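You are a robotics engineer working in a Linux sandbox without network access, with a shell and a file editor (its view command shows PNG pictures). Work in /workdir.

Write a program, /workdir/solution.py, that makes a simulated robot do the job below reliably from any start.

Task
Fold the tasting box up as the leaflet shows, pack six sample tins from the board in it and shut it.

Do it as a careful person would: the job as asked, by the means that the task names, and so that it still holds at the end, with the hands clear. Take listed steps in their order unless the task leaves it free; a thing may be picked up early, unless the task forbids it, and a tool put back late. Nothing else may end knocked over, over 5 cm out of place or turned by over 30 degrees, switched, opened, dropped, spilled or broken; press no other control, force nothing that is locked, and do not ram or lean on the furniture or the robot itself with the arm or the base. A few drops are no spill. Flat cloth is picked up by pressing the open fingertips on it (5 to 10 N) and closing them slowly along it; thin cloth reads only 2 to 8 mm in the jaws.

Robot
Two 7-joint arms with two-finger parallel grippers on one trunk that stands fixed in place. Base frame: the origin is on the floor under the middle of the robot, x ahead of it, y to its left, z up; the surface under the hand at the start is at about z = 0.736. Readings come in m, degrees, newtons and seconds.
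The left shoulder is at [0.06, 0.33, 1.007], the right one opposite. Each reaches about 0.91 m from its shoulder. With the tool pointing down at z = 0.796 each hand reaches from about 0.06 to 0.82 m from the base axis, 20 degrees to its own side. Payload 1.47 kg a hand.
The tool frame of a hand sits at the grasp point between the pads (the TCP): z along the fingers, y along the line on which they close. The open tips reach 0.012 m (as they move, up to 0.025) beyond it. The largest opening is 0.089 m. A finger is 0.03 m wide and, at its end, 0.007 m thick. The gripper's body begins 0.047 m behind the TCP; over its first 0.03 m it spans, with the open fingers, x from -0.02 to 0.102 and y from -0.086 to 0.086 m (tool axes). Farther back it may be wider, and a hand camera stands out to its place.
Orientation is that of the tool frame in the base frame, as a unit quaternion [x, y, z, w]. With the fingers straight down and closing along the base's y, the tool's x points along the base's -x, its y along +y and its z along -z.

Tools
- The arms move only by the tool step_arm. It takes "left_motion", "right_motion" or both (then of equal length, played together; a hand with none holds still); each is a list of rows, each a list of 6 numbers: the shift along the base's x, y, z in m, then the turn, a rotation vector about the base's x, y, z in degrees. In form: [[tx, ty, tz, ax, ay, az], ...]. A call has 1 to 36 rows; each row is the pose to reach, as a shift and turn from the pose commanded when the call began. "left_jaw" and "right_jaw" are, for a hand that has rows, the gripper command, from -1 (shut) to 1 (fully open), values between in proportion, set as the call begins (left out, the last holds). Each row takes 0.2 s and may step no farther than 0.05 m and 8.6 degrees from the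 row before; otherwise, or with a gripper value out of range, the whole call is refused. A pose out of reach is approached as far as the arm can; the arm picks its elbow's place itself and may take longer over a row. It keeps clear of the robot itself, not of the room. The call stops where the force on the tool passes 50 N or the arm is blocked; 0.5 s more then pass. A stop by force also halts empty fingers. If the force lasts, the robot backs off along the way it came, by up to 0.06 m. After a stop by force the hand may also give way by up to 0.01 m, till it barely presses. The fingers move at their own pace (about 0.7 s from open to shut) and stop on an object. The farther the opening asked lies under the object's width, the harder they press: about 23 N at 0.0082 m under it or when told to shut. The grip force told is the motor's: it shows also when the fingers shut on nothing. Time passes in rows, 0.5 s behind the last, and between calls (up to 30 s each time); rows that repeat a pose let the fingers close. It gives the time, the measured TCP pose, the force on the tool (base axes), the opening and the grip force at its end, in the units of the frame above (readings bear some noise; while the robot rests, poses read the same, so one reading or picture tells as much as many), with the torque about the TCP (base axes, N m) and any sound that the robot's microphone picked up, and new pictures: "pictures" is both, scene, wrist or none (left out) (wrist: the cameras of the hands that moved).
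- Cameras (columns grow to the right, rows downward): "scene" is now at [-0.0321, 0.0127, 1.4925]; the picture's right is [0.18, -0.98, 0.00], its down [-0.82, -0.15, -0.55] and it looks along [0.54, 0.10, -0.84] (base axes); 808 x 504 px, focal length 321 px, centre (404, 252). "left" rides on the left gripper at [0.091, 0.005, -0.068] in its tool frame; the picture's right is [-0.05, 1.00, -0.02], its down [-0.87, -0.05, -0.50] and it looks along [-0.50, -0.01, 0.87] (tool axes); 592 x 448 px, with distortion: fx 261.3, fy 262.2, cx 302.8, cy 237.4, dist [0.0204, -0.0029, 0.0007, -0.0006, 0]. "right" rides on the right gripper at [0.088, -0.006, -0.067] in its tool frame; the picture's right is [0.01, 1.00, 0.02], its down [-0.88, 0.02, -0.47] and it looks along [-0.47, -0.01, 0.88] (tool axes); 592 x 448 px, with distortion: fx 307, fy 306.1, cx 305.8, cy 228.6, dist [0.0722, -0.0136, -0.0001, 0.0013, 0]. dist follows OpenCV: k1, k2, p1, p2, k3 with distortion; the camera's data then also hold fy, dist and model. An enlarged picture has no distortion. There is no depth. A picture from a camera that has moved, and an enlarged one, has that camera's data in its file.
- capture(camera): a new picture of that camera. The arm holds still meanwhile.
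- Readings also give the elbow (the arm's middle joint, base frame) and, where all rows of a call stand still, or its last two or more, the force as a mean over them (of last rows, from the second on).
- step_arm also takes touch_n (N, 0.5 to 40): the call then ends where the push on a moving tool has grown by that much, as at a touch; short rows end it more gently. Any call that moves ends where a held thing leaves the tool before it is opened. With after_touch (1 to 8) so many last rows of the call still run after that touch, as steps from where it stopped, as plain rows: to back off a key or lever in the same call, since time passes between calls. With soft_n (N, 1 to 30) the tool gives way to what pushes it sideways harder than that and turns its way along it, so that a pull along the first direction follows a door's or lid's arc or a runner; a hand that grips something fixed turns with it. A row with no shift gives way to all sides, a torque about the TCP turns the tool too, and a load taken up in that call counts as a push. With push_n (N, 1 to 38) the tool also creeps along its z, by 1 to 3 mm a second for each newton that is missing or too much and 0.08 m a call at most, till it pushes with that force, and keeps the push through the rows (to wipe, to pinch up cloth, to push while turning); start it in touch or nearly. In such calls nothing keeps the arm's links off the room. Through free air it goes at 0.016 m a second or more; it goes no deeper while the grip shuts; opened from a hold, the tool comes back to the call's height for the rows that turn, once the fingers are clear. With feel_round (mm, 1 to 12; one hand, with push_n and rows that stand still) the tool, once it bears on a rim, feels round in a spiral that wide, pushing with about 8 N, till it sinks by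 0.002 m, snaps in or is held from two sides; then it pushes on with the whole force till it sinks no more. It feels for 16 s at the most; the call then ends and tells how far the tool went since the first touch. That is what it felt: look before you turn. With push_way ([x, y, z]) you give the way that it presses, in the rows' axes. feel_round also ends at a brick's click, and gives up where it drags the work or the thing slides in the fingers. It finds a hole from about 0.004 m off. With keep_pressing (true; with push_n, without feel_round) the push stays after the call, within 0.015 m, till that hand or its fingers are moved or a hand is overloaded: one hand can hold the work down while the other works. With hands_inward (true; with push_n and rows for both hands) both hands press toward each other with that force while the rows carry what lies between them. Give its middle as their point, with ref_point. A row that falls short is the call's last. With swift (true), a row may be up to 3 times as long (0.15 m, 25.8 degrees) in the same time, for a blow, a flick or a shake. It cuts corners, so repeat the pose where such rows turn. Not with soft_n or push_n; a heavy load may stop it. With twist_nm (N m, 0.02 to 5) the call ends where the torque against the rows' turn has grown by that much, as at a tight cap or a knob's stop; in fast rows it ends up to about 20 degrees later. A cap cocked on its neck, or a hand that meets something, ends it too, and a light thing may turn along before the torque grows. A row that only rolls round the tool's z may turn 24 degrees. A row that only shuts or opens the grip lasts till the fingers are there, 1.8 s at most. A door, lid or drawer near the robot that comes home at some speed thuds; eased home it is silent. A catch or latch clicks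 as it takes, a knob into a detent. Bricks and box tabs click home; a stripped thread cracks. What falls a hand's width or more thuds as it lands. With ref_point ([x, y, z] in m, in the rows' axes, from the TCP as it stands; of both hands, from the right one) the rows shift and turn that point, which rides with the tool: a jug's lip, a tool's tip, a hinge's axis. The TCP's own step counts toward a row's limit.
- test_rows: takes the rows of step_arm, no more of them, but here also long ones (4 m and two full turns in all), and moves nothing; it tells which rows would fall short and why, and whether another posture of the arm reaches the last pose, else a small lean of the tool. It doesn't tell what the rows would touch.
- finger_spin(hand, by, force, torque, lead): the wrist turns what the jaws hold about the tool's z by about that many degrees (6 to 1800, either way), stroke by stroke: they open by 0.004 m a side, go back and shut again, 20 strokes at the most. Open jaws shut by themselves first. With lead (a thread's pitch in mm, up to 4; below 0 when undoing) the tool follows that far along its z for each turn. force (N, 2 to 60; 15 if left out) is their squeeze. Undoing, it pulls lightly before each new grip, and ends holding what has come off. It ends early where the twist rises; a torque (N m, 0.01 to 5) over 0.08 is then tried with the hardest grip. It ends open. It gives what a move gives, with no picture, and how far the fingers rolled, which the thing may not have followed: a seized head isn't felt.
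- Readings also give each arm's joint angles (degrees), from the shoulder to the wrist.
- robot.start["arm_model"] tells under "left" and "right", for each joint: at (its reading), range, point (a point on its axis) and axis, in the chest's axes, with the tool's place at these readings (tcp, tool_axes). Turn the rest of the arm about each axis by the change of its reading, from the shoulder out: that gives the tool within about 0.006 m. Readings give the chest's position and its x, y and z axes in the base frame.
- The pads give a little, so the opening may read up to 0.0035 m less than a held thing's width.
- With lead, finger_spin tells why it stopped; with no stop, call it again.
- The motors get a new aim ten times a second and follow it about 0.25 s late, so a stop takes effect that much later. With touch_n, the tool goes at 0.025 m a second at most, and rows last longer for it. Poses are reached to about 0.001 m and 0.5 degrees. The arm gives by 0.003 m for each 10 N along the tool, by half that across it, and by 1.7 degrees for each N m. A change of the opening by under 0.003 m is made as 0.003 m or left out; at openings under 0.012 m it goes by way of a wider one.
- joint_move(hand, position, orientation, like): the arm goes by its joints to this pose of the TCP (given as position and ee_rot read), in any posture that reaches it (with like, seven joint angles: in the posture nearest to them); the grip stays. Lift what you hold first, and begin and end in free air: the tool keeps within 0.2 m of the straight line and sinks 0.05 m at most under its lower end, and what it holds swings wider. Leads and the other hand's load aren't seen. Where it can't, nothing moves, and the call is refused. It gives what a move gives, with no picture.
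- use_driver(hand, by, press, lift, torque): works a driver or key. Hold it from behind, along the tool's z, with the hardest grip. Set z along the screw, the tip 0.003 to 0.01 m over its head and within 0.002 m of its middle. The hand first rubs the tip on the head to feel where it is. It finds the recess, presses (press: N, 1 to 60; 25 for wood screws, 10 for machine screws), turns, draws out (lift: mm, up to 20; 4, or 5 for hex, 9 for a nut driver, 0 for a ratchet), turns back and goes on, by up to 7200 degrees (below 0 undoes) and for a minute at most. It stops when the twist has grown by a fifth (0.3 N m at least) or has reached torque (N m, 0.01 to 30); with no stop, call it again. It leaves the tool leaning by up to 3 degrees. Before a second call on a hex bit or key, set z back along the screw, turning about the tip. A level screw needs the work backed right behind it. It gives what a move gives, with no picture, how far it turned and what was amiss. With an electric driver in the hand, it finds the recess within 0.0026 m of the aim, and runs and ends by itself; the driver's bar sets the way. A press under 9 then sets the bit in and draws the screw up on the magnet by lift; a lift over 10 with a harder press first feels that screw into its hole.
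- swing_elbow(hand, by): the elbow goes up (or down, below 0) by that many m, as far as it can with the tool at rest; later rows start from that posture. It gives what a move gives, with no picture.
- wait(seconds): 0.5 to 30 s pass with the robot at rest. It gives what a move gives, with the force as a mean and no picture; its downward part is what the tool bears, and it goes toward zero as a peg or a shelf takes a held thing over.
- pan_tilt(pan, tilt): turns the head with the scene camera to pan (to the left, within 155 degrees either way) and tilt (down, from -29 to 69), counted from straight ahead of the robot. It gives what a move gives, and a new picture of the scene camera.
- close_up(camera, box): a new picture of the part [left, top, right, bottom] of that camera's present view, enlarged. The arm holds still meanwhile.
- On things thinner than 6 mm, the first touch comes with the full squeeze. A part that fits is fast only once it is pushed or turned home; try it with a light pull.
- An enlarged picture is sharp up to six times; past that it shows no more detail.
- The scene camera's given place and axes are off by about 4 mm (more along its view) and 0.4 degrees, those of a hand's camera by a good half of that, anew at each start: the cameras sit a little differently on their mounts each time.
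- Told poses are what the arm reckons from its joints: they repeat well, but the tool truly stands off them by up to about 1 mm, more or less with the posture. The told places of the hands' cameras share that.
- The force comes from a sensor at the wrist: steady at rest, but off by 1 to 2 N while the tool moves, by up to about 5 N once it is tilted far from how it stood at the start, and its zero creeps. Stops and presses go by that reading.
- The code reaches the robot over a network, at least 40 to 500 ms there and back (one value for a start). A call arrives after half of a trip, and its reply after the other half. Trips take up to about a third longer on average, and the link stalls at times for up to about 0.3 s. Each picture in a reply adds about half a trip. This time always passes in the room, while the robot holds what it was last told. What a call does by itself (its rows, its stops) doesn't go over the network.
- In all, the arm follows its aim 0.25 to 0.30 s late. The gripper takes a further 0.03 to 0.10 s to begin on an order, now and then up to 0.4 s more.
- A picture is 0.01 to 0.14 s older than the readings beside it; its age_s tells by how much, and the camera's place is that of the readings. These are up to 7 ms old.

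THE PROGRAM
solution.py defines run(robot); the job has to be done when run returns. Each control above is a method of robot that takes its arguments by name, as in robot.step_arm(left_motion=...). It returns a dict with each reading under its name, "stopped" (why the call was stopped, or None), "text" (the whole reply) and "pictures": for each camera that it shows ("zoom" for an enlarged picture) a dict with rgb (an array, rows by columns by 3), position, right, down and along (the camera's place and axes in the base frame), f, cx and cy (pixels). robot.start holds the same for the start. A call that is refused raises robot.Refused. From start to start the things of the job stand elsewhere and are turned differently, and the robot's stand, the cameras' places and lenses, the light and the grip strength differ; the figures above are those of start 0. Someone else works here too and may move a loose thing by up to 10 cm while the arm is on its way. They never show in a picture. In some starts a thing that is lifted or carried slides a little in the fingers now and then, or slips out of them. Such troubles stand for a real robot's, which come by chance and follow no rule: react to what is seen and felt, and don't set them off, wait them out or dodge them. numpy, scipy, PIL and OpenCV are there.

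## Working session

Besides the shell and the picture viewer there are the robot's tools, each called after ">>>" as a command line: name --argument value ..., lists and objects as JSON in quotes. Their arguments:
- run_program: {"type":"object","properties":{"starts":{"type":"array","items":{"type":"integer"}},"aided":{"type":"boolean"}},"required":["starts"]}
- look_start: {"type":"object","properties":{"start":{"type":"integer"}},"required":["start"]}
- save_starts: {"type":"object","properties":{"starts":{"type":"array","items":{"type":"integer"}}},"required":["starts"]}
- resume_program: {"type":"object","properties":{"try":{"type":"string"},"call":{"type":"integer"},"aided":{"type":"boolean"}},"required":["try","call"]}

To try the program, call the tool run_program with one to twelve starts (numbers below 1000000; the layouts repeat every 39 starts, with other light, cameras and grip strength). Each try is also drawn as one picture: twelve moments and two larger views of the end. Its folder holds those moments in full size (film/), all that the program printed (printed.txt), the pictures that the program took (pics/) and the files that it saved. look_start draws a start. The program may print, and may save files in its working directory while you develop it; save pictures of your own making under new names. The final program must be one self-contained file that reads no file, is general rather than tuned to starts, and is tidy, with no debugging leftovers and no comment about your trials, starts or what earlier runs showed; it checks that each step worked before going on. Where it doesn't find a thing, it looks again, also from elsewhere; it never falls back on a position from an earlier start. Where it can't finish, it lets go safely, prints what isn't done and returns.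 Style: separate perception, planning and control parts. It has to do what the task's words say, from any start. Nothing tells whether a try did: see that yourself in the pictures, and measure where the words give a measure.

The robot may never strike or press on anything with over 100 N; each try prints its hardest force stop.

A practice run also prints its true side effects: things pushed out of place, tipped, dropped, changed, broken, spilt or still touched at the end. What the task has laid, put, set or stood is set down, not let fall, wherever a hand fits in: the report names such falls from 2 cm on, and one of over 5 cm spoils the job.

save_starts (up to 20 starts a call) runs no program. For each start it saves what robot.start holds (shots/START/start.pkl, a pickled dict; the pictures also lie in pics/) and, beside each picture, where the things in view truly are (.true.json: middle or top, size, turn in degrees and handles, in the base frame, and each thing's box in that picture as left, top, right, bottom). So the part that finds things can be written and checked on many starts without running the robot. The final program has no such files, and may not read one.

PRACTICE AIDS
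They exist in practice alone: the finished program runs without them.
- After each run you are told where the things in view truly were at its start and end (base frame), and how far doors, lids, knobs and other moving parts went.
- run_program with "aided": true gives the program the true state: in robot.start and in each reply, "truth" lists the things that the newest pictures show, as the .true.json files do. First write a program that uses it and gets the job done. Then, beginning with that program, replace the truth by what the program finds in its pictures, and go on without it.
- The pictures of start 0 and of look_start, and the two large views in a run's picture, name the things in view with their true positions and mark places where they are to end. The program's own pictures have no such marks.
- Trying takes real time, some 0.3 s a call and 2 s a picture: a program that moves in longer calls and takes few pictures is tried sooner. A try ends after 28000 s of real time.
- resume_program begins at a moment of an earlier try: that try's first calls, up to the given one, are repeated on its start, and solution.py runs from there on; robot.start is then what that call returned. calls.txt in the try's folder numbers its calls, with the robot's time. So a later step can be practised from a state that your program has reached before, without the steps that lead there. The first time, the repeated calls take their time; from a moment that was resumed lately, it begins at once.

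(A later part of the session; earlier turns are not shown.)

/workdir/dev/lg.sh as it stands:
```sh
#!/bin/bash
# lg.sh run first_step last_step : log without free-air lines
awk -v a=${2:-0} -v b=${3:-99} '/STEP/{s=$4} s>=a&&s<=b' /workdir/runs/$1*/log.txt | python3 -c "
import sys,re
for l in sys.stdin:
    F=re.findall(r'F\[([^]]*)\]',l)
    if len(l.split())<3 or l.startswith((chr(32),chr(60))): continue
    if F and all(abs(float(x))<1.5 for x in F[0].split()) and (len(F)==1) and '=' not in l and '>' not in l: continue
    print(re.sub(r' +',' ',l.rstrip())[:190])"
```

```bash
cd /workdir; echo == 4; dev/lg.sh 053_start4 1 2 | grep -v "fit"; echo == 7;  dev/lg.sh 053_start7 8 11; echo == 14; dev/lg.sh 053_start14 8 9
```

```text
== 4
10 19s STEP 1 calibrate
19 34s L[257.9 0.2 9.3] F[-0.1 -0.2 0.0] g0 R[-139.6 -12.5 16.7] F[-0.3 0.4 -0.4] g0
20 35s L[257.2 0.2 3.8] F[5.3 3.5 15.9] g0 R[-139.1 -12.8 11.1] F[1.5 1.9 4.4] g0
21 36s L[257.1 0.0 3.8] F[4.8 3.0 15.3] g0 R[-139.4 -13.2 10.9] F[2.3 4.0 9.0] g0
22 40s L[236.5 -164.0 6.8] F[-0.3 1.7 4.9] g0 R[-107.2 20.8 11.8] F[-0.2 1.4 0.6] g0 > stopped in row 16 (left hand): the force on the tool passed its limit at 50 N (the readings are from af
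32 56s L[254.3 -13.3 80.4] F[0.0 0.0 0.0] g0 R[-135.9 -12.8 84.6] F[-0.1 0.7 -0.6] g0
34 58s L[253.9 -13.9 11.1] F[0.0 0.1 -0.1] g0 R[-136.6 -13.4 17.0] F[-0.1 0.0 -0.3] g0
35 59s L[253.7 -14.7 5.9] F[-0.5 4.9 12.7] g0 R[-135.8 -13.4 11.2] F[0.0 2.4 4.7] g0
36 60s L[253.8 -14.7 5.9] F[1.3 4.1 14.0] g0 R[-135.9 -13.5 11.1] F[-0.3 5.2 9.7] g0
37 63s L[209.6 -127.7 11.2] F[3.6 4.6 14.0] g0 R[-115.7 85.8 11.4] F[-1.9 -4.5 10.9] g0
54 90s R[-174.1 -2.4 176.4] F[0.1 0.4 0.0] g89 > right hand out of reach, approached as far as the arm can: row 8 (row 8: joint 6 at its end (1 is at the shoulder); short by 0.007 m and 0.0 
61 98s calib err[0.1 -0.6 -0.7 0.3] [-1.0 2.2 -1.0 -2.9 -1.2 1.7] [0.6 -1.8 1.8 0.8 -1.2 1.3] [0.3 0.8 0.9 -0.8 -0.2 4.4]
61 98s STEP 2 fold_side 1
66 105s R[-74.2 -17.9 4.5] F[-6.0 6.6 22.6] g0
71 112s L[11.6 109.7 3.3] F[0.4 1.1 4.3] g58
72 114s L[13.1 102.1 5.5] F[0.7 6.0 -0.6] g59 Ls=3
73 117s L[14.7 90.8 26.2] F[3.9 12.6 3.3] g61 R[-73.0 -21.6 4.9] F[-4.8 2.2 32.8] g0 Ls=30
75 118s L[11.2 101.2 44.7] F[0.3 -0.1 -0.1] g58 Ls=10
76 120s L[9.7 116.1 4.0] F[-0.8 2.6 4.4] g35 R[-74.5 -19.8 5.9] F[-1.2 1.2 3.4] g0 > stopped in row 7 (left hand): the force on the tool passed its limit at 74 N (the readings are from after
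76 120s FAIL Traceback (most recent call last):
76 120s END
== 7
121 202s STEP 8 fold_front_wall
124 204s fit [526.8 190.3 78.1] q1.00 err[-0.2 -0.7 -0.7 0.1]
126 207s R[-143.5 -0.1 3.0] F[0.6 -0.3 2.2] g58
127 209s R[-138.9 -0.4 4.6] F[-9.8 1.3 0.0] g60
128 212s R[-123.2 -1.7 36.7] F[-12.5 2.9 7.1] g61 top=16 in=30
129 212s fit [527.4 191.0 78.3] q1.00 err[-0.6 -1.0 -0.7 0.3]
130 213s R[-133.2 -0.0 53.6] F[0.5 -0.3 -0.2] g58 top=1 in=10
131 218s R[-33.0 10.5 83.9] F[-1.6 -0.5 1.2] g34 Lfe=90 Ls=88 fw=90 top=10 in=21
132 220s R[-135.1 10.1 73.5] F[-0.5 -0.4 0.3] g34 fw=43 top=3 in=12 Rs=86
134 222s R[-259.2 -19.8 130.1] F[0.4 0.1 0.3] g34 Lfe=84
135 222s angle front wall 40
135 222s STEP 9 lock_front_wall
136 222s fit [527.9 191.8 78.4] q1.00 err[-0.1 -0.2 -0.7 0.4]
139 227s R[-67.4 9.2 67.0] F[-1.9 0.0 0.1] g52 Lfe=90 fw=91 top=12 in=23 Rfe=91
140 229s R[-52.0 9.1 51.5] F[-2.6 -0.2 2.5] g53 Lfe=91 top=37 in=29 Rfe=92
141 231s R[-55.1 9.2 37.4] F[-0.1 -1.5 3.0] g52 Lfe=94 top=71 Rfe=95
142 233s R[-50.2 10.0 8.7] F[0.1 -1.3 2.6] g40 Lfe=92 top=98 in=40 Rfe=92
143 235s L[40.1 -0.3 4.7] F[0.9 1.5 33.8] g0 R[-65.8 10.0 5.1] F[-2.5 0.1 -0.2] g9 Lfe=90 top=71 in=109 Rfe=90
144 238s L[40.2 -0.4 4.7] F[1.0 1.3 33.8] g0 R[-65.8 9.9 5.1] F[-2.7 0.1 -0.4] g9
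145 239s R[-63.5 9.9 8.2] F[0.1 -0.6 -0.2] g40 fw=90 top=73 in=106
147 242s R[-61.5 10.4 65.9] F[0.2 -0.3 0.0] g0 top=74 in=105
148 242s fit [528.3 192.3 78.3] q1.00 err[0.3 0.3 -0.7 0.3]
150 246s R[-60.4 10.0 51.5] F[-3.9 3.1 12.7] g0 > heard: click, click fw=91 top=81 in=98
150 246s STEP 10 make_room
151 248s L[37.0 7.6 86.8] F[0.4 -0.1 -0.4] g0 Ls=90 top=83 in=96
152 249s R[-61.4 10.1 100.4] F[-0.0 -0.3 -0.2] g0 fw=89
153 250s L[36.9 7.8 150.8] F[0.6 -0.1 -0.3] g0 Rs=90
158 256s fit [528.3 192.7 78.3] q1.00 err[-0.7 -0.3 -0.7 0.3]
160 259s fit [528.4 192.6 78.3] q1.00 err[-0.6 -0.4 -0.7 0.3]
162 262s R[-66.0 -0.5 14.4] F[-0.4 -0.3 0.1] g10 in=98
164 265s R[-134.6 25.7 14.8] F[0.1 -0.3 -0.1] g29 in=96
169 270s fit [481.8 131.5 85.0] q1.00 err[-0.2 -0.5 -0.7 0.0]
169 270s STEP 11 fold_wing 1
172 275s fit [482.1 130.9 85.1] q1.00 err[0.1 -1.1 -0.7 0.1]
174 279s R[158.6 -42.4 3.4] F[-8.0 5.0 26.6] g0
175 279s fit [484.6 133.6 85.2] q1.00 err[-0.4 -0.4 -0.7 0.2]
177 281s fit [484.9 133.8 85.1] q1.00 err[-0.1 -1.2 -0.7 0.1]
179 284s L[197.3 96.4 3.2] F[-0.1 1.1 3.4] g58
180 287s L[197.4 90.4 4.8] F[2.5 7.9 0.3] g60 Lw=3
181 289s L[198.1 80.3 23.6] F[3.1 14.0 4.2] g61 R[157.0 -44.0 3.3] F[-6.0 0.5 32.1] g0 Lw=33
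182 289s fit [487.4 119.3 85.1] q0.89 err[-1.6 -16.7 -0.7 0.1]
183 291s L[197.1 87.7 42.7] F[-0.2 0.2 0.0] g58 Lw=11
184 293s L[199.6 107.3 1.6] F[-2.1 10.1 17.6] g37 R[172.1 -41.2 5.1] F[-0.4 -0.5 1.6] g0 > stopped in row 9 (left hand): the force on the tool passed its limit at 55 N (the readings are from
184 293s FAIL Traceback (most recent call last):
184 293s END
== 14
144 274s STEP 8 fold_front_wall
147 277s fit [498.4 274.9 67.4] q1.00 err[0.4 -0.1 -0.2 0.4]
149 280s R[-143.5 -0.3 2.9] F[0.3 0.0 1.8] g58
150 283s R[-138.8 0.2 4.0] F[-10.2 1.8 -0.3] g60
151 286s R[-122.0 -0.7 37.1] F[-13.4 1.3 8.3] g61 top=13 in=34
152 286s fit [498.8 275.1 67.5] q0.99 err[-0.2 -0.9 -0.2 -0.5] in=35
153 287s R[-133.7 -0.3 53.4] F[-0.5 0.8 -0.4] g58 top=-0 in=13
154 293s R[-33.1 9.6 85.1] F[-1.2 0.7 2.1] g34 fw=88 top=9 in=26 Lfe=89 Ls=87
155 295s R[-134.9 9.9 72.7] F[-0.2 0.7 -0.6] g34 fw=42 top=1 in=14 Rs=87
157 298s R[-259.2 -19.9 130.1] F[-0.1 0.5 -0.6] g34 Lfe=83
158 298s angle front wall 40
158 298s STEP 9 lock_front_wall
159 298s fit [499.4 275.9 67.6] q1.00 err[0.4 -0.1 -0.2 -0.4]
162 305s R[-67.5 9.6 66.4] F[-2.6 1.2 1.5] g52 fw=90 top=10 in=26 Lfe=90 Rfe=90
163 307s R[-52.6 9.5 50.5] F[-3.2 1.4 3.9] g53 top=34 in=35 Lfe=92 Rfe=92
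164 309s R[-56.2 9.5 36.0] F[-0.9 0.4 3.7] g52 top=69 Lfe=96 Rfe=95
165 311s R[-50.5 9.4 7.4] F[2.4 0.8 1.4] g40 top=97 in=42 Lfe=92 Rfe=92
166 314s R[-65.0 9.3 3.8] F[-3.1 0.2 -0.5] g9 top=70 in=110 Lfe=90 Rfe=90
167 316s L[40.6 0.6 4.2] F[2.4 1.0 33.0] g0 R[-64.9 9.3 3.8] F[-3.1 0.9 -0.4] g9
168 319s R[-64.4 9.5 7.1] F[0.0 1.3 -0.6] g40 fw=90 in=109
171 321s fit [499.9 276.9 67.6] q0.98 err[0.9 -0.1 -0.2 -0.4]
172 323s R[-62.5 10.1 55.0] F[-0.0 1.2 -0.1] g0 fw=51 top=52 in=66 Lfe=88 Rfe=88
173 326s R[-60.9 9.2 51.1] F[-4.3 1.9 10.4] g0 fw=52 top=54 in=68 Lfe=96 Rfe=96
174 327s R[-61.8 9.6 65.7] F[-0.4 0.6 -1.0] g0 fw=51 top=50 in=64 Lfe=88 Rfe=88
175 328s R[-63.0 45.7 65.7] F[-0.1 -0.0 -0.5] g0 Ls=90
176 328s fit [499.4 275.5 67.6] q0.89 err[0.4 -1.5 -0.2 -0.4]
177 330s R[-62.3 46.5 55.1] F[-0.2 0.4 -0.1] g0 top=52 in=66
178 333s R[-61.0 46.7 51.0] F[-3.5 1.2 9.5] g0 fw=52 top=54 in=68 Lfe=93
179 334s R[-62.7 47.1 65.6] F[0.1 0.9 -0.6] g0 fw=50 top=50 in=64 Lfe=87
180 335s R[-61.4 -47.4 65.4] F[-0.1 0.4 -0.6] g0 Rs=90
181 335s fit [494.5 263.2 67.7] q0.76 err[-4.5 -13.8 -0.2 -0.3]
183 340s R[-61.0 -47.5 49.6] F[-3.8 2.0 8.9] g0 fw=49 top=55 in=68 Rfe=89
183 340s FAIL Traceback (most recent call last):
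183 340s END
```

```bash
cd /workdir && dev/lg.sh 053_start0 9 15 | cut -c1-170 | head -120
```

```text
158 296s STEP 9 lock_front_wall
159 296s fit [489.3 212.5 76.3] q1.00 err[0.3 -0.5 0.2 0.3]
162 302s R[-68.2 9.7 65.6] F[-1.5 0.3 0.6] g51 Rfe=91 fw=90 top=14 in=23 Lfe=90
163 304s R[-53.3 9.6 49.2] F[-2.4 -0.1 3.2] g52 Rfe=92 top=37 in=32 Lfe=91
164 306s R[-56.3 9.7 33.5] F[0.7 -0.8 3.5] g52 Rfe=93 fw=89 top=76 Lfe=93
165 308s R[-50.3 10.5 6.8] F[2.5 0.9 1.8] g41 Rfe=90 fw=90 top=97 in=40 Lfe=90
166 311s R[-65.4 10.5 5.2] F[-2.1 1.2 0.1] g9 Rfe=90 top=71 in=109 Lfe=90
167 313s L[39.7 -0.2 4.6] F[0.5 0.5 34.1] g0 R[-65.3 10.3 5.2] F[-2.5 0.9 0.2] g9
168 315s R[-64.0 10.2 6.9] F[0.1 -0.1 0.2] g40 fw=90 top=73 in=106
169 316s R[-64.7 10.0 65.9] F[0.4 -0.2 0.1] g40 top=74 in=105
171 318s fit [489.7 212.9 76.3] q1.00 err[-0.3 -0.1 0.2 0.3]
173 322s R[-60.8 10.0 51.7] F[-4.8 2.9 12.8] g0 > heard: click, click fw=91 top=81 in=98
173 322s STEP 10 make_room
174 324s L[35.9 7.6 89.8] F[0.4 -0.1 0.0] g0 top=83 in=96 Ls=90
175 326s R[-61.3 10.6 99.7] F[0.1 0.0 0.1] g0 fw=89
176 327s L[36.4 7.3 150.0] F[0.1 -0.1 0.1] g0 Rs=90
181 334s fit [489.6 213.3 76.2] q1.00 err[-0.4 -0.7 0.2 0.2]
183 338s fit [489.9 213.0 76.3] q1.00 err[-0.1 -1.0 0.2 0.3]
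185 342s R[-65.7 -0.7 16.7] F[-0.2 -0.1 0.4] g10 in=97
187 345s R[-145.5 -21.9 16.5] F[0.2 0.1 0.1] g30 in=96
192 350s fit [481.4 131.1 84.8] q1.00 err[-0.6 -0.9 0.2 -0.2]
192 350s STEP 11 fold_wing 1
195 358s fit [481.5 131.0 84.8] q1.00 err[-0.5 -1.0 0.2 -0.2]
197 363s R[159.3 -42.5 3.6] F[-9.1 6.2 28.1] g0
198 363s fit [483.9 133.9 84.9] q1.00 err[-0.1 -1.1 0.2 -0.1]
200 365s fit [484.8 135.3 85.0] q1.00 err[-0.2 -0.7 0.2 -0.0]
202 369s L[197.5 97.1 2.8] F[0.8 1.0 4.6] g59
203 372s L[198.0 90.4 3.7] F[3.4 7.0 -0.1] g60 R[156.3 -41.5 3.7] F[-8.4 5.4 33.0] g0 Lw=2
204 375s L[198.5 80.8 22.7] F[3.0 13.7 4.4] g62 R[157.0 -44.1 3.5] F[-4.7 1.6 32.3] g0 Lw=31
205 375s fit [488.7 136.3 85.4] q0.91 err[-0.3 -0.7 0.2 0.4]
206 376s L[197.0 88.0 41.5] F[0.2 0.3 0.7] g58 Lw=11
207 382s L[196.6 36.7 13.7] F[-1.5 1.1 3.6] g34 Lw=160
208 384s L[196.4 37.6 15.2] F[-1.3 0.2 3.4] g34 Lw=156
209 385s L[196.5 37.9 15.2] F[-1.5 -0.2 3.4] g34
210 387s L[196.7 38.3 14.2] F[-1.5 -0.2 4.0] g34 Lw=158
211 389s L[196.9 83.2 42.3] F[-0.1 -0.1 0.2] g34 Lw=90
214 392s fit [488.9 135.7 85.0] q1.00 err[-0.1 -1.3 0.2 -0.0]
215 392s angle left wing 90
215 392s STEP 12 fold_wing -1
219 398s fit [484.1 131.5 84.9] q1.00 err[0.1 -0.5 0.2 -0.1]
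221 401s R[159.5 37.5 3.5] F[-7.9 4.8 26.9] g0
222 401s fit [485.8 134.1 84.9] q1.00 err[-0.2 -0.9 0.2 -0.1]
224 404s fit [486.1 134.6 85.0] q1.00 err[0.1 -1.4 0.2 -0.0]
226 407s L[196.8 -97.6 2.9] F[-0.2 0.3 3.5] g58
227 410s L[197.2 -90.2 9.1] F[0.3 -10.2 -0.4] g60 Rw=10
228 412s L[197.3 -79.5 30.6] F[0.4 -8.2 2.9] g60 Rw=45
229 412s fit [486.4 135.0 85.1] q1.00 err[-0.6 -1.0 0.2 0.1]
230 414s L[197.0 -86.8 41.7] F[0.5 -0.4 0.3] g58 Rw=19
231 420s L[196.5 -38.3 15.9] F[0.1 -0.9 4.1] g34 Rw=155
232 421s L[196.7 -38.4 14.2] F[-0.2 -0.0 4.1] g34 Rw=159
233 423s L[196.7 -38.5 14.3] F[-0.5 0.3 3.2] g34
234 424s L[196.8 -38.0 14.5] F[-1.4 -0.1 3.4] g34
235 426s L[196.7 -83.4 42.6] F[0.1 -0.2 0.3] g34 Rw=92
238 430s fit [486.6 135.3 85.1] q1.00 err[-0.4 -0.7 0.2 0.1]
239 430s angle right wing 90
239 430s STEP 13 fold_tuck
241 432s fit [486.7 135.4 85.1] q1.00 err[-0.3 -0.6 0.2 0.1]
243 435s L[260.9 -25.3 2.8] F[0.2 -0.1 2.4] g58
244 438s L[255.4 -24.8 7.3] F[9.3 -0.6 -0.2] g60 tuck=6
245 440s L[244.6 -25.3 29.3] F[10.3 2.3 4.4] g61 tuck=42
246 440s fit [486.7 136.4 85.1] q1.00 err[-0.3 0.4 0.2 0.1]
247 443s L[252.8 -25.4 43.5] F[-0.1 -0.2 0.4] g58 tuck=17
248 448s L[209.5 -24.4 28.2] F[3.4 0.9 1.3] g35 R[156.2 38.5 3.3] F[-8.7 4.6 32.4] g0 tuck=127
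249 450s L[260.7 -24.8 37.1] F[0.0 -0.3 0.5] g34 tuck=64
252 452s fit [486.7 136.5 85.1] q1.00 err[-0.3 -0.5 0.2 0.1]
253 452s angle tuck 65
253 452s STEP 14 raise_back_wall
256 457s fit [485.2 132.9 85.3] q1.00 err[0.2 -0.1 0.2 0.3]
258 460s R[-65.8 -20.0 14.7] F[-0.1 -0.2 0.3] g10 in=97
260 462s fit [485.4 132.7 85.0] q1.00 err[-0.6 -0.3 0.2 -0.0]
262 466s L[177.3 79.8 20.6] F[0.3 -0.3 0.6] g3 Lw=94
263 472s L[153.2 79.9 73.4] F[2.1 1.4 1.3] g3
264 473s L[153.0 79.7 73.0] F[0.3 -0.3 0.5] g24 Lw=90
268 477s fit [485.7 133.1 84.9] q1.00 err[-0.3 -0.9 0.2 -0.1]
269 482s L[52.1 -0.2 153.1] F[1.2 -0.5 0.2] g0 Rs=89 fw=90 lid=10
270 487s L[52.5 -0.2 153.1] F[1.3 -0.4 0.2] g0 R[-65.7 -19.9 14.8] F[-1.0 -0.2 0.0] g10
271 490s L[261.7 0.9 32.1] F[0.6 0.1 0.2] g0 fw=90
273 493s L[339.9 -40.2 129.8] F[0.2 -0.4 0.3] g0 Rbe=86
274 493s angle back wall 40
275 495s R[-65.6 -19.9 15.1] F[0.0 -0.4 0.2] g30 in=96
276 496s STEP 15 pack
277 498s R[-258.5 -20.3 129.8] F[-0.3 -0.0 0.2] g30 lid=0
278 498s fit [485.3 132.9 85.0] q1.00 err[-0.7 -0.1 0.2 0.0]
279 498s tins
280 498s tins [-312.6 -17.9 10.0] [-279.8 54.2 10.0] [-212.0 1.9 10.0] [-198.7 57.3 10.0]
287 511s R[29.8 -51.0 67.3] F[-0.2 -0.4 -0.3] g35 bw=43
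288 511s fit [485.6 132.8 85.1] q1.00 err[-0.4 -0.2 0.2 0.1]
289 513s R[30.0 -51.1 18.2] F[-0.4 -0.4 0.2] g35 Lbe=86
290 514s R[30.4 -51.5 9.1] F[-0.9 0.7 3.4] g35
294 518s fit [486.2 133.3 84.9] q1.00 err[0.2 -0.7 0.2 -0.1]
295 518s tins [29.0 -52.0 3.0]
296 518s tins [-312.7 -17.5 10.0] [-279.9 54.6 10.0] [-212.0 2.4 10.0] [29.1 -52.9 3.0]
304 531s fit [486.4 133.0 84.9] q1.00 err[0.4 -1.0 0.2 -0.1]
306 534s R[29.6 50.4 9.3] F[-0.2 -0.4 0.4] g35 > stopped in row 1 (right hand): the force on the tool changed by as much as was asked; the commanded pose now lies on the 
310 539s fit [486.2 133.3 84.9] q1.00 err[0.2 -0.7 0.2 -0.1]
311 539s tins [29.0 -52.0 3.0] [30.0 50.4 3.0]
312 539s tins [-312.7 -17.7 10.0] [-280.0 54.5 10.0] [29.1 -52.8 3.0] [30.0 50.6 3.0]
320 550s fit [486.5 133.2 84.9] q1.00 err[0.5 -0.8 0.2 -0.1]
322 554s R[29.3 -0.3 8.7] F[-0.8 0.1 2.9] g35
326 558s fit [486.1 133.2 84.9] q1.00 err[0.1 -0.8 0.2 -0.1]
327 558s tins [30.0 -51.9 3.0] [29.5 -1.3 3.0] [30.0 50.4 3.0]
328 558s tins [-312.8 -16.7 10.0] [29.1 -53.0 3.0] [29.5 -1.2 3.0] [30.0 50.5 3.0]
336 570s fit [486.4 133.2 85.0] q1.00 err[0.4 -0.8 0.2 -0.0]
338 574s R[-25.1 -51.8 9.2] F[0.0 -0.1 0.1] g35 > stopped in row 1 (right hand): the force on the tool changed by as much as was asked; the commanded pose now lies on the
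342 578s fit [486.1 133.1 84.9] q1.00 err[0.1 -0.9 0.2 -0.1]
343 578s tins [-24.7 -52.7 3.0] [30.0 -52.0 3.0] [29.5 -1.3 3.0] [30.0 50.4 3.0]
344 578s tins [-25.7 -52.7 3.0] [30.1 -52.8 3.0] [29.5 -1.2 3.0] [30.0 50.5 3.0]
345 578s tins [30.0 -51.8 3.0] [29.5 -1.2 3.0] [30.0 50.5 3.0] [513.0 67.7 10.0] [535.6 141.0 10.0]
346 583s R[117.0 22.6 112.4] F[-0.3 -0.2 0.0] g56 > right hand out of reach, approached as far as the arm can: row 8 (row 8: the arm is stretched; short by 0.035 m and 2.
349 588s fit [486.2 133.2 84.9] q1.00 err[0.2 -0.8 0.2 -0.1]
350 588s tins [-25.7 -52.8 3.0] [29.0 -52.0 3.0] [29.5 -1.3 3.0] [30.0 50.4 3.0]
351 588s tins [-305.1 -92.1 10.0] [-234.9 -90.9 10.0] [-25.7 -52.7 3.0] [29.1 -52.9 3.0] [29.5 -1.2 3.0] [30.0 50.6 3.0]
355 594s fit [486.2 133.3 84.9] q1.00 err[0.2 -0.7 0.2 -0.1]
356 594s tins [-25.7 -52.8 3.0] [29.0 -52.0 3.0] [29.6 -1.3 3.0] [30.0 50.4 3.0]
357 594s tins [-305.0 -92.2 10.0] [-234.9 -91.0 10.0] [-25.7 -52.7 3.0] [29.1 -52.9 3.0] [28.5 -1.2 3.0] [30.0 50.6 3.0]
361 599s fit [486.1 133.2 84.9] q1.00 err[0.1 -0.8 0.2 -0.1]
362 599s tins [-24.7 -52.7 3.0] [29.0 -52.0 3.0] [29.5 -1.3 3.0] [30.0 50.4 3.0]
363 599s tins [-305.1 -92.2 10.0] [-233.9 -90.9 10.0] [-25.7 -52.7 3.0] [29.1 -53.0 3.0] [29.5 -1.2 3.0] [30.0 50.5 3.0]
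367 604s fit [486.1 133.2 84.9] q1.00 err[0.1 -0.8 0.2 -0.1]
368 604s tins [-24.7 -52.7 3.0] [30.0 -52.0 3.0] [29.5 -1.3 3.0] [30.0 50.4 3.0]
```

```bash
cd /workdir && ls && cat src/a_geometry.py src/b_perception.py
```

```text
__pycache__
bak
dev
pics
runs
shots
solution.py
src
start0
view
"""Fold the tasting box, pack six sample tins in it and shut it.

Lengths are in mm and angles in degrees. The box frame has its origin on the table under the
middle of the box's floor, U toward the lid, V to the left of U and Z up.
"""
import re
from collections import namedtuple
from itertools import product

import cv2
import numpy as np
from scipy import ndimage, optimize
from scipy.spatial.transform import Rotation

# ======================================================================================
# Geometry
# ======================================================================================

U, V, Z = np.eye(3)
Pose = namedtuple("Pose", "p R")


class Failure(Exception):
    """A step of the job did not work."""


def sin(angle):
    return np.sin(np.radians(angle))


def cos(angle):
    return np.cos(np.radians(angle))


def bearing(vector):
    return np.degrees(np.arctan2(vector[1], vector[0]))


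def wrap(angle):
    return (angle + 180) % 360 - 180


def unit(vector):
    return np.asarray(vector, float) / np.linalg.norm(vector)


def rotation(vector):
    return cv2.Rodrigues(np.radians(np.asarray(vector, float)))[0]


def turn(axis, angle):
    return rotation(unit(axis) * angle)


def turn_between(R0, R1):
    return Rotation.from_matrix(R1 @ R0.T).as_rotvec(degrees=True)


def sweep(first, last, step):
    """Evenly spaced values from first to last, at most step apart."""
    return np.linspace(first, last, int(np.ceil(abs(last - first) / step)) + 1)


def attitude(camera, toward=U, lean=0):
    """Fingers down with the hand camera on the given side, the wrist then leant toward a side."""
    x = unit(camera)
    return turn(np.cross(Z, toward), lean) @ np.column_stack([x, np.cross(-Z, x), -Z])


class Frame:
    """An upright frame on the table."""

    def __init__(self, origin, yaw):
        self.origin, self.yaw, self.R = np.array(origin, float), yaw, turn(Z, yaw)

    def world(self, points):
        return self.origin + np.asarray(points, float) @ self.R.T

    def local(self, points):
        return (np.asarray(points, float) - self.origin) @ self.R

    def pose(self, pose):
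        return Pose(self.world(pose.p), self.R @ pose.R)

    def where(self, pose, spot=(0, 0, 0)):
        return self.local(pose.p + pose.R @ np.asarray(spot, float))


OPEN = 89.0


def tip_reach(gap):
    """How far the fingertips stand beyond the tool centre point at this opening."""
    return np.sqrt(55 ** 2 - (gap / 2 - 9) ** 2) - 30


def finger_points(gap):
    """Corner points of both fingers in the tool frame."""
    tip, half = tip_reach(gap), gap / 2
    corners = [(15, half, tip), (15, half + 6, tip), (8, half + 12.7, tip - 8),
               (15, half + 6, tip - 24), (8, half + 12.7, tip - 24)]
    return np.array([(x * a, y * b, z) for x, y, z in corners for a in (1, -1) for b in (1, -1)])


def lowest_spot(R, gap):
    points = finger_points(gap)
    height = (points @ R.T)[:, 2]
    return points[height < height.min() + 0.3].mean(0)


def pad_spot(R, side, gap):
    """The lower edge of the pad of the finger that is on the given side."""
    return np.array([0, np.sign(R[:, 1] @ side) * gap / 2, tip_reach(gap)])


class Flap:
    """A flap that lies flat at first: a point of its crease, the way it points and its length."""

    def __init__(self, u, v, out, length):
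        self.crease, self.out, self.length = np.array([u, v, CARD / 2]), out, length

    def ray(self, angle):
        return self.out * cos(angle) + Z * sin(angle)


CARD = 3.0
SIDES = {1: "left", -1: "right"}
Panel = namedtuple("Panel", "parent axis outline")


def mirrored(*half):
    return [*half, *[(u, -v) for u, v in reversed(half)]]


def cut_blank():
    """The panels of the flat blank, parents first. Each outline begins on the panel's crease."""
    panels = {
        "floor": (None, U, mirrored((-69, 86.5), (69, 86.5))),
        "front wall": ("floor", -U, mirrored((-69, 87.5), (-117.3, 87.5))),
        "rim": ("front wall", -U, mirrored((-117.3, 85), (-123.6, 85))),
        "inner wall": ("rim", -U, mirrored((-123.6, 84), (-169, 80.5))),
        "back wall": ("floor", U, mirrored((69, 87.5), (117.3, 87.5))),
        "lid": ("back wall", U, mirrored((117.3, 82.3), (246.3, 82.3))),
        "tuck": ("lid", U, mirrored((245, 77.5), (286, 66))),
    }
    for sign, side in SIDES.items():
        pieces = {
            "side": ("floor", sign * V, [(-65.5, 86.5), (-65.5, 134.7), (65.5, 134.7), (65.5, 86.5)]),
            "front ear": (f"{side} side", -U, [(-65.5, 89), (-65.5, 132.5), (-104, 132.5), (-124.7, 122), (-124.7, 89)]),
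            "back ear": (f"{side} side", U, [(65.5, 89), (65.5, 132.5), (102.5, 132.5), (122, 122), (122, 89)]),
            "tab": ("inner wall", -U, [(-168.5, 32), (-172, 33), (-172, 62), (-168.5, 63)]),
            "wing": ("lid", sign * V, [(123.5, 82.3), (135, 100), (149, 112), (167, 121.7), (224.5, 121.7), (239, 82.3)]),
        }
        for name, (parent, out, outline) in pieces.items():
            panels[f"{side} {name}"] = (parent, out, [(u, sign * v) for u, v in outline])
    return {name: Panel(parent, np.cross(out, Z), np.array([(u, v, CARD / 2) for u, v in outline]))
            for name, (parent, out, outline) in panels.items()}


PANELS = cut_blank()


class Box(Frame):
    """Where the box is, how far each panel is folded against its parent, and which panels can still swing."""

    def __init__(self, origin, yaw, folds=None, loose=()):
        super().__init__(origin, yaw)
        self.folds, self.loose = folds or dict.fromkeys(PANELS, 0.0), sorted(loose)

    def at(self, origin, yaw):
        return Box(origin, yaw, self.folds, self.loose)

    def moved(self, x, y, yaw):
        return self.at(self.origin + (x, y, 0), self.yaw + yaw)

    def bent(self, folds):
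        return Box(self.origin, self.yaw, {**self.folds, **folds}, {*self.loose, *folds})

    def squared(self, names):
        return Box(self.origin, self.yaw, {**self.folds, **dict.fromkeys(names, 90.0)}, set(self.loose) - set(names))

    @property
    def level(self):
        return self.origin[2]

    def panel_poses(self):
        """For each panel, the motion that takes it from the flat blank to its place in the room."""
        poses = {None: Pose(self.origin, self.R)}
        for name, panel in PANELS.items():
            parent, crease = poses[panel.parent], panel.outline[0]
            R = parent.R @ rotation(panel.axis * self.folds[name])
            poses[name] = Pose(parent.p + (parent.R - R) @ crease, R)
        return [poses[name] for name in PANELS]

    def slabs(self):
        """The corners of each panel, on both of its faces."""
        return [p + np.vstack([panel.outline - Z * CARD / 2, panel.outline + Z * CARD / 2]) @ R.T
                for panel, (p, R) in zip(PANELS.values(), self.panel_poses())]


# ======================================================================================
# Perception
# ======================================================================================

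def lookup(image, places):
    """The image's values at (column, row) places, NaN outside of it."""
    flat = places.reshape(len(places), -1, 2).astype(np.float32)
    values = cv2.remap(image.astype(np.float32), flat, None, cv2.INTER_LINEAR, borderValue=np.nan)
    return values.reshape(places.shape[:-1])


def shadow(points, eye, level):
    """Where the rays from the eye through the points meet a level plane."""
    rays = points - eye
    return eye[:2] + rays[..., :2] * (level - eye[2]) / np.minimum(rays[..., 2:], -1e-3)


class Grid:
    """A rectangle of the table, cut into square cells."""

    def __init__(self, low, high, cell):
        self.low, self.cell = np.array(low, float), cell
        self.points = np.stack(np.meshgrid(*[np.arange(a, b, cell) for a, b in zip(low, high)]), -1)

    def at(self, image, points):
        return lookup(image, (points[..., :2] - self.low) / self.cell)

    def cover(self, shapes):
        """Marks the cells under the convex hulls of the given sets of points."""
        mask = np.zeros(self.points.shape[:2], np.uint8)
        for points in shapes:
            places = np.clip((points[:, :2] - self.low) / self.cell, -2e4, 2e4) * 16
            cv2.fillConvexPoly(mask, cv2.convexHull(places.round().astype(np.int32)), 1, shift=4)
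        return mask


TABLE = Grid((120, -520), (1080, 960), 4)


class View:
    """A picture and its camera. mount is the camera's error of place and turn, in its own axes."""

    def __init__(self, picture, mount, hiders=()):
        self.picture, self.mount, self.hiders = picture, mount, hiders
        red, green, blue = np.log(cv2.GaussianBlur(picture["rgb"].astype(np.float32), (0, 0), 0.8) + 4).transpose(2, 0, 1)
        self.warmth, self.light, self.white = red - blue, green, np.minimum(np.minimum(red, green), blue)

    def camera(self, mount=None):
        mount = self.mount if mount is None else mount
        R = np.column_stack([self.picture[axis] for axis in ("right", "down", "along")])
        return Pose(np.array(self.picture["position"]) * 1000 + R @ mount[:3], R @ rotation(mount[3:]))

    def project(self, points):
        lens, (eye, R) = self.picture, self.camera()
        x, y, depth = np.moveaxis((points - eye) @ R, -1, 0)
        x, y = (np.clip(a / np.maximum(depth, 1), -1.6, 1.6) for a in (x, y))
        k1, k2, p1, p2, k3 = np.zeros(5) if lens.get("dist") is None else lens["dist"]
        r = x * x + y * y
        radial = 1 + r * (k1 + r * (k2 + r * k3))
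        x, y = x * radial + 2 * p1 * x * y + p2 * (r + 2 * x * x), y * radial + 2 * p2 * x * y + p1 * (r + 2 * y * y)
        return np.stack([lens["cx"] + lens["f"] * x, lens["cy"] + (lens.get("fy") or lens["f"]) * y], -1) - 0.5

    def at(self, image, points, level):
        """The image's values at (x, y) points of a level plane."""
        return lookup(image, self.project(np.insert(points.astype(float), 2, level, -1)))

    def cover(self, grid, solids, level):
        """Marks the cells that lie behind the given solids."""
        eye = self.camera().p
        return grid.cover([shadow(points, eye, level) for points in solids])


class Table:
    """A map of the table top, which is known by its even grey."""

    def __init__(self, view, level):
        self.view, self.level, self.clear = view, level, None
        warmth, light = (view.at(image, TABLE.points, level) for image in (view.warmth, view.light))
        slope = sum(ndimage.gaussian_gradient_magnitude(image, 0.8) for image in (warmth, light))
        labels, count = ndimage.label(ndimage.binary_opening(slope < 0.035, iterations=2))
        x, y = np.moveaxis(TABLE.points, -1, 0)
        middle = (labels > 0) & (np.abs(x - 560) < 180) & (np.abs(y - 250) < 450)
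        middle &= warmth < np.percentile(warmth[middle], 15) + 0.1
        index = np.arange(count + 1)
        colours = np.transpose([ndimage.mean(np.nan_to_num(image), labels, index) for image in (warmth, light)])
        self.grey, self.light = colours[np.bincount(labels[middle]).argmax()]
        alike = (np.abs(colours - (self.grey, self.light)) < (0.08, 0.28)).all(1) & np.isin(index, labels[middle])
        self.bare = ndimage.binary_dilation(alike[labels], iterations=2)
        self.top = TABLE.cover([TABLE.points[self.bare]]) > 0
        self.inside = signed_distance(self.top)

    def mark_obstacles(self, box):
        """Everything on the table but the box is to be kept clear of."""
        own = ndimage.binary_dilation(self.view.cover(TABLE, box.slabs(), self.level), iterations=3)
        self.clear = signed_distance(~ndimage.binary_opening(self.top & ~self.bare & ~own, iterations=4))


def signed_distance(mask):
    return (ndimage.distance_transform_edt(mask) - ndimage.distance_transform_edt(~mask)) * TABLE.cell


class Outline:
    """What a picture tells of the box: brown card against the grey table, seen on the table's plane."""

    CONTRAST = 0.5

    def __init__(self, view, grid, level, table):
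        self.view, self.grid, self.level, self.eye = view, grid, level, view.camera().p
        warmth = view.at(view.warmth, grid.points, level)
        self.seen = np.isfinite(warmth) & (view.cover(grid, view.hiders, level) == 0)
        self.seen &= TABLE.at(table.inside, grid.points) > 0
        if table.clear is not None:
            self.seen &= TABLE.at(table.clear, grid.points) > 3
        if self.seen.sum() < 500:
            raise Failure("the box is out of sight")
        warmth -= np.percentile(warmth[self.seen], 20)
        card = np.interp(warmth / self.CONTRAST, [0.25, 0.65, 1.7, 2.1], [-1, 1, 1, 0])
        self.card = np.where(self.seen, card, 0).astype(np.float32)

    def cover(self, box):
        return self.view.cover(self.grid, box.slabs(), self.level)

    def score(self, box):
        """The area of card that this box would explain, less the bare table that it would hide."""
        return float(self.card[self.cover(box) > 0].sum()) * self.grid.cell ** 2

    def search(self, box):
        """The best place and turn anywhere on the grid for a box that is folded like this one."""
        half, best = 320, (-np.inf, box)
        patch = Grid(box.origin[:2] - half, box.origin[:2] + half + 1, self.grid.cell)
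        card = np.pad(self.card, half // self.grid.cell)
        for yaw in range(-120, 240, 4):
            shape = self.view.cover(patch, box.at(box.origin, yaw).slabs(), self.level)
            fringe = cv2.dilate(shape, np.ones((11, 11))) - shape
            pattern = (shape / shape.sum() - 0.7 * fringe / fringe.sum()).astype(np.float32)
            _, score, _, (column, row) = cv2.minMaxLoc(cv2.matchTemplate(card, pattern, cv2.TM_CCORR))
            if score > best[0]:
                best = score, box.at([*self.grid.points[row, column], self.level], yaw)
        return best[1]

    def edges(self, box, reach):
        """Points of the box's outline, and where the picture has an edge within reach of each."""
        panel, spots = EDGE_PANELS, EDGE_SPOTS
        low, high, ahead, middle = (shadow(place(box, panel, spots[:, k]), self.eye, self.level) for k in range(4))
        along = (ahead - high) / (np.linalg.norm(ahead - high, axis=1, keepdims=True) + 1e-9)
        normal = along[:, ::-1] * (1, -1)
        normal *= np.sign(((low + high - 2 * middle) * normal).sum(1, keepdims=True))
        upper = ((high - low) * normal).sum(1, keepdims=True) > 0
        point, spots = np.where(upper, high, low), np.where(upper, spots[:, 1], spots[:, 0])

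        def probe(image, offsets):
            return self.grid.at(image, point[:, None] + normal[:, None] * np.array(offsets)[:, None])

        keep = (probe(self.cover(box), (2.5, 5, 8)) < 0.5).all(1) & (probe(self.seen, (-5, 0, 5)) > 0.5).all(1)
        if keep.sum() < 20:
            raise Failure("too little of the box is in sight")
        panel, spots, point, normal, along = (a[keep] for a in (panel, spots, point, normal, along))
        blur = max(0.8, 1.3 * np.linalg.norm(box.origin - self.eye) / self.view.picture["f"])
        offsets = np.arange(-reach - 3 * blur, reach + 3 * blur, blur / 4)
        line = point[:, None] + normal[:, None] * offsets[:, None]
        profile = np.mean([self.view.at(self.view.warmth, line + k * along[:, None], self.level) for k in (-1.5, 0, 1.5)], 0)
        fall = -ndimage.gaussian_filter1d(profile / self.CONTRAST, 4, order=1, mode="nearest") * 4
        fall = np.where(np.abs(offsets) <= reach + blur, np.nan_to_num(fall), 0)
        near = np.abs(offsets - offsets[fall.argmax(1), None]) < 2 * blur
        peak = np.maximum(fall - 0.7 * fall.max(1, keepdims=True), 0) * near
        found = point + normal * (peak @ offsets / (peak.sum(1) + 1e-9))[:, None]
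        rays = (np.insert(found, 2, self.level, 1) - self.eye) @ self.view.camera().R
        return Edges(self.view, panel, spots, normal, rays, fall.max(1) > 0.1)

    def fit(self, box):
        """The box adjusted to the picture's edges, and the share of its outline that then agrees."""
        doubt = np.array([7.5, 7.5, 3] + [3] * len(box.loose))

        def varied(change):
            return box.moved(*change[:3]).bent({name: box.folds[name] + c for name, c in zip(box.loose, change[3:])})

        change = np.zeros(len(doubt))
        for reach in (12, 6, 3):
            edges = self.edges(varied(change), reach)
            change = robust_fit(lambda c: edges.misses(varied(c)), change, doubt, reach / np.array([2, 3, 5, 5]))
        return varied(change), np.mean(edges.found & (np.abs(edges.misses(varied(change))) < 2.5))


class Edges(namedtuple("Edges", "view panel spots normal rays found")):
    """Spots of the box's panels, each with the ray on which a camera saw the edge there."""

    FRINGE = 0.4

    def misses(self, box, mount=None):
        (eye, R), level = self.view.camera(mount), box.level
        miss = shadow(eye + self.rays @ R.T, eye, level) - shadow(place(box, self.panel, self.spots), eye, level)
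        return ((miss * self.normal).sum(1) - self.FRINGE) * self.found


def edge_samples():
    """Spots along all panel edges: on the lower face, on the upper one, a step ahead, and the panel's middle."""
    panels, spots = [], []
    for index, (_, _, outline) in enumerate(PANELS.values()):
        for a, b in zip(outline, np.roll(outline, -1, 0)):
            count = int(np.linalg.norm(b - a) / 6)
            for k in range(count):
                spot, half = a + (b - a) * (k + 0.5) / count, Z * CARD / 2
                panels.append(index)
                spots.append([spot - half, spot + half, spot + half + unit(b - a), outline.mean(0)])
    return np.array(panels), np.array(spots)


EDGE_PANELS, EDGE_SPOTS = edge_samples()


def place(box, panel, spots):
    """Where spots of the flat blank, each on its panel, are in the room."""
    p, R = (np.array(part)[panel] for part in zip(*box.panel_poses()))
    return p + np.einsum("nij,nj->ni", R, spots)


def robust_fit(misses, values, doubt, scales):
    """The values, each held near 0 by its doubt, that miss least. Misses far beyond the scale hardly pull."""
    for scale in scales:
        now = misses(values)
        slopes = np.array([(misses(values + step) - now) / 0.01 for step in 0.01 * np.eye(len(values))])
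        pulls = slopes / (1 + (now / scale) ** 2)
        values = values - np.linalg.solve(pulls @ slopes.T + np.diag(doubt ** -2), pulls @ now + values / doubt ** 2)
    return values


TIN_HEIGHT, BOARD_HEIGHT = 21, 10


def find_rings(view, low, high, level):
    """The middles of the tins' lids on a level plane. A lid has a white ring round its coloured label."""
    grid = Grid(low, high, 1)
    white = view.at(view.white, grid.points, level)
    white[view.cover(grid, view.hiders, level) > 0] = np.nan
    white = cv2.GaussianBlur(white, (0, 0), 0.8)

    def around(radius):
        shifts = [np.float32([[1, 0, -radius * cos(a)], [0, 1, -radius * sin(a)]]) for a in range(0, 360, 20)]
        return np.array([cv2.warpAffine(white, shift, white.shape[::-1], borderValue=np.nan) for shift in shifts])

    sure, strength = np.zeros((2, *white.shape))
    for radius in (15, 16.5, 18):
        rim = around(radius)
        inward, outward = (np.clip(np.nan_to_num(rim - around(radius + d)), -0.1, 0.5) for d in (-4, 4.5))
        sure = np.maximum(sure, (inward > 0.1).mean(0) * ((outward > 0.05).mean(0) > 0.2))
        strength = np.maximum(strength, (inward + outward).mean(0))
    strength = cv2.GaussianBlur(strength, (0, 0), 1)
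    return list(grid.points[(sure > 0.7) & (strength > 0.2) & (strength == ndimage.maximum_filter(strength, 41))])


class Eyes:
    """Takes the pictures and finds the table, the box and the tins in them."""

    def __init__(self, robot, hiders):
        self.robot, self.hiders = robot, hiders
        self.mounts = {camera: np.zeros(6) for camera in ("scene", "left", "right")}
        self.table = None

    def view(self, camera):
        picture = self.robot.capture(camera=camera)["pictures"][camera]
        return View(picture, self.mounts[camera], self.hiders() if camera == "scene" else ())

    def zoom(self, points, margin=30):
        """An enlarged picture of the part of the scene that holds the points."""
        wide = self.table.view
        size = np.array(wide.warmth.shape[::-1])
        places = wide.project(np.vstack([points + margin * way for way in (U, -U, V, -V)]))
        half = size / 2 * np.clip((np.ptp(places, axis=0) / size).max(), 1 / 6, 1)
        middle = np.clip((places.min(0) + places.max(0)) / 2, half, size - half)
        reply = self.robot.close_up(camera="scene", box=[int(a) for a in (*(middle - half), *(middle + half))])
        return View(reply["pictures"]["zoom"], self.mounts["scene"], self.hiders())

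    def outline(self, box, view=None):
        corners = np.vstack(box.slabs() + Box(box.origin, box.yaw).slabs())
        view = view or self.zoom(corners)
        ground = shadow(corners, view.camera().p, box.level)
        return Outline(view, Grid(ground.min(0) - 40, ground.max(0) + 40, 1.5), box.level, self.table)

    def survey(self, box):
        """Map the table and find the box anywhere on it."""
        self.table = Table(self.view("scene"), box.level)
        box = Outline(self.table.view, TABLE, box.level, self.table).search(box)
        box, agreement = self.outline(box).fit(box)
        if agreement < 0.45:
            raise Failure("the box was not found")
        self.table.mark_obstacles(box)
        return box

    def track(self, box):
        """Where the box is now, if it has hardly moved; else None."""
        try:
            box, agreement = self.outline(box).fit(box)
        except Failure:
            return None
        return box if agreement > 0.55 else None

    def fold_angle(self, box, name, angles):
        """Which of the angles suits a panel best; among like ones, that nearest to the expected."""
        outline = self.outline(box)
        return max(angles, key=lambda angle: outline.score(box.bent({name: angle})) - 3 * abs(angle - box.folds[name]))

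    def calibrate(self, box, views):
        """Find the cameras' errors, and with them the blank's true place, from several views of it."""
        outlines = [self.outline(box, view) for view in views]
        edges = [outline.edges(outline.fit(box)[0], 6) for outline in outlines]
        mounts = list(self.mounts.values())
        rows = [next(k for k, mount in enumerate(mounts) if mount is view.mount) for view in views]
        doubt = np.array([[20, 20, 3, 1, 1, 1], [4, 4, 6, 0.4, 0.4, 0.4], *[[2.2, 2.2, 3.3, 0.22, 0.22, 0.22]] * 2])

        def misses(values):
            (x, y, yaw, *fringe), *errors = values.reshape(4, 6)
            return np.concatenate([seen.misses(box.moved(x, y, yaw), errors[k]) - fringe[k] * seen.found
                                   for seen, k in zip(edges, rows)])

        change, *errors = robust_fit(misses, np.zeros(24), doubt.ravel() / 3, (30, 8, 4, 2, 1, 1, 1)).reshape(4, 6)
        for mount, error in zip(mounts, errors):
            mount[:] = error
        return box.moved(*change[:3])

    def tins(self, box, middle, half, view=None):
        """Where tins stand within a rectangle: the middles of their bottoms."""
        level, low, high = box.level + BOARD_HEIGHT + TIN_HEIGHT, middle[:2] - half, middle[:2] + half
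        view = view or self.zoom(np.array([(x, y, level) for x in (low[0], high[0]) for y in (low[1], high[1])]), 0)
        tins = []
        for ring in find_rings(view, low, high, level):
            on_table, in_box, on_board = (
                np.append(shadow(np.append(ring, level), view.camera().p, box.level + height + TIN_HEIGHT), box.level + height)
                for height in (0, CARD, BOARD_HEIGHT))
            circle = on_board[:2] + 42 * np.array([(cos(a), sin(a)) for a in range(0, 360, 10)])
            wood = np.mean(view.at(view.warmth, circle, on_board[2]) > self.table.grey + 0.5) > 0.25
            tins.append(in_box if (np.abs(box.local(in_box)[:2]) < (66, 85)).all() else on_board if wood else on_table)
        return tins
```

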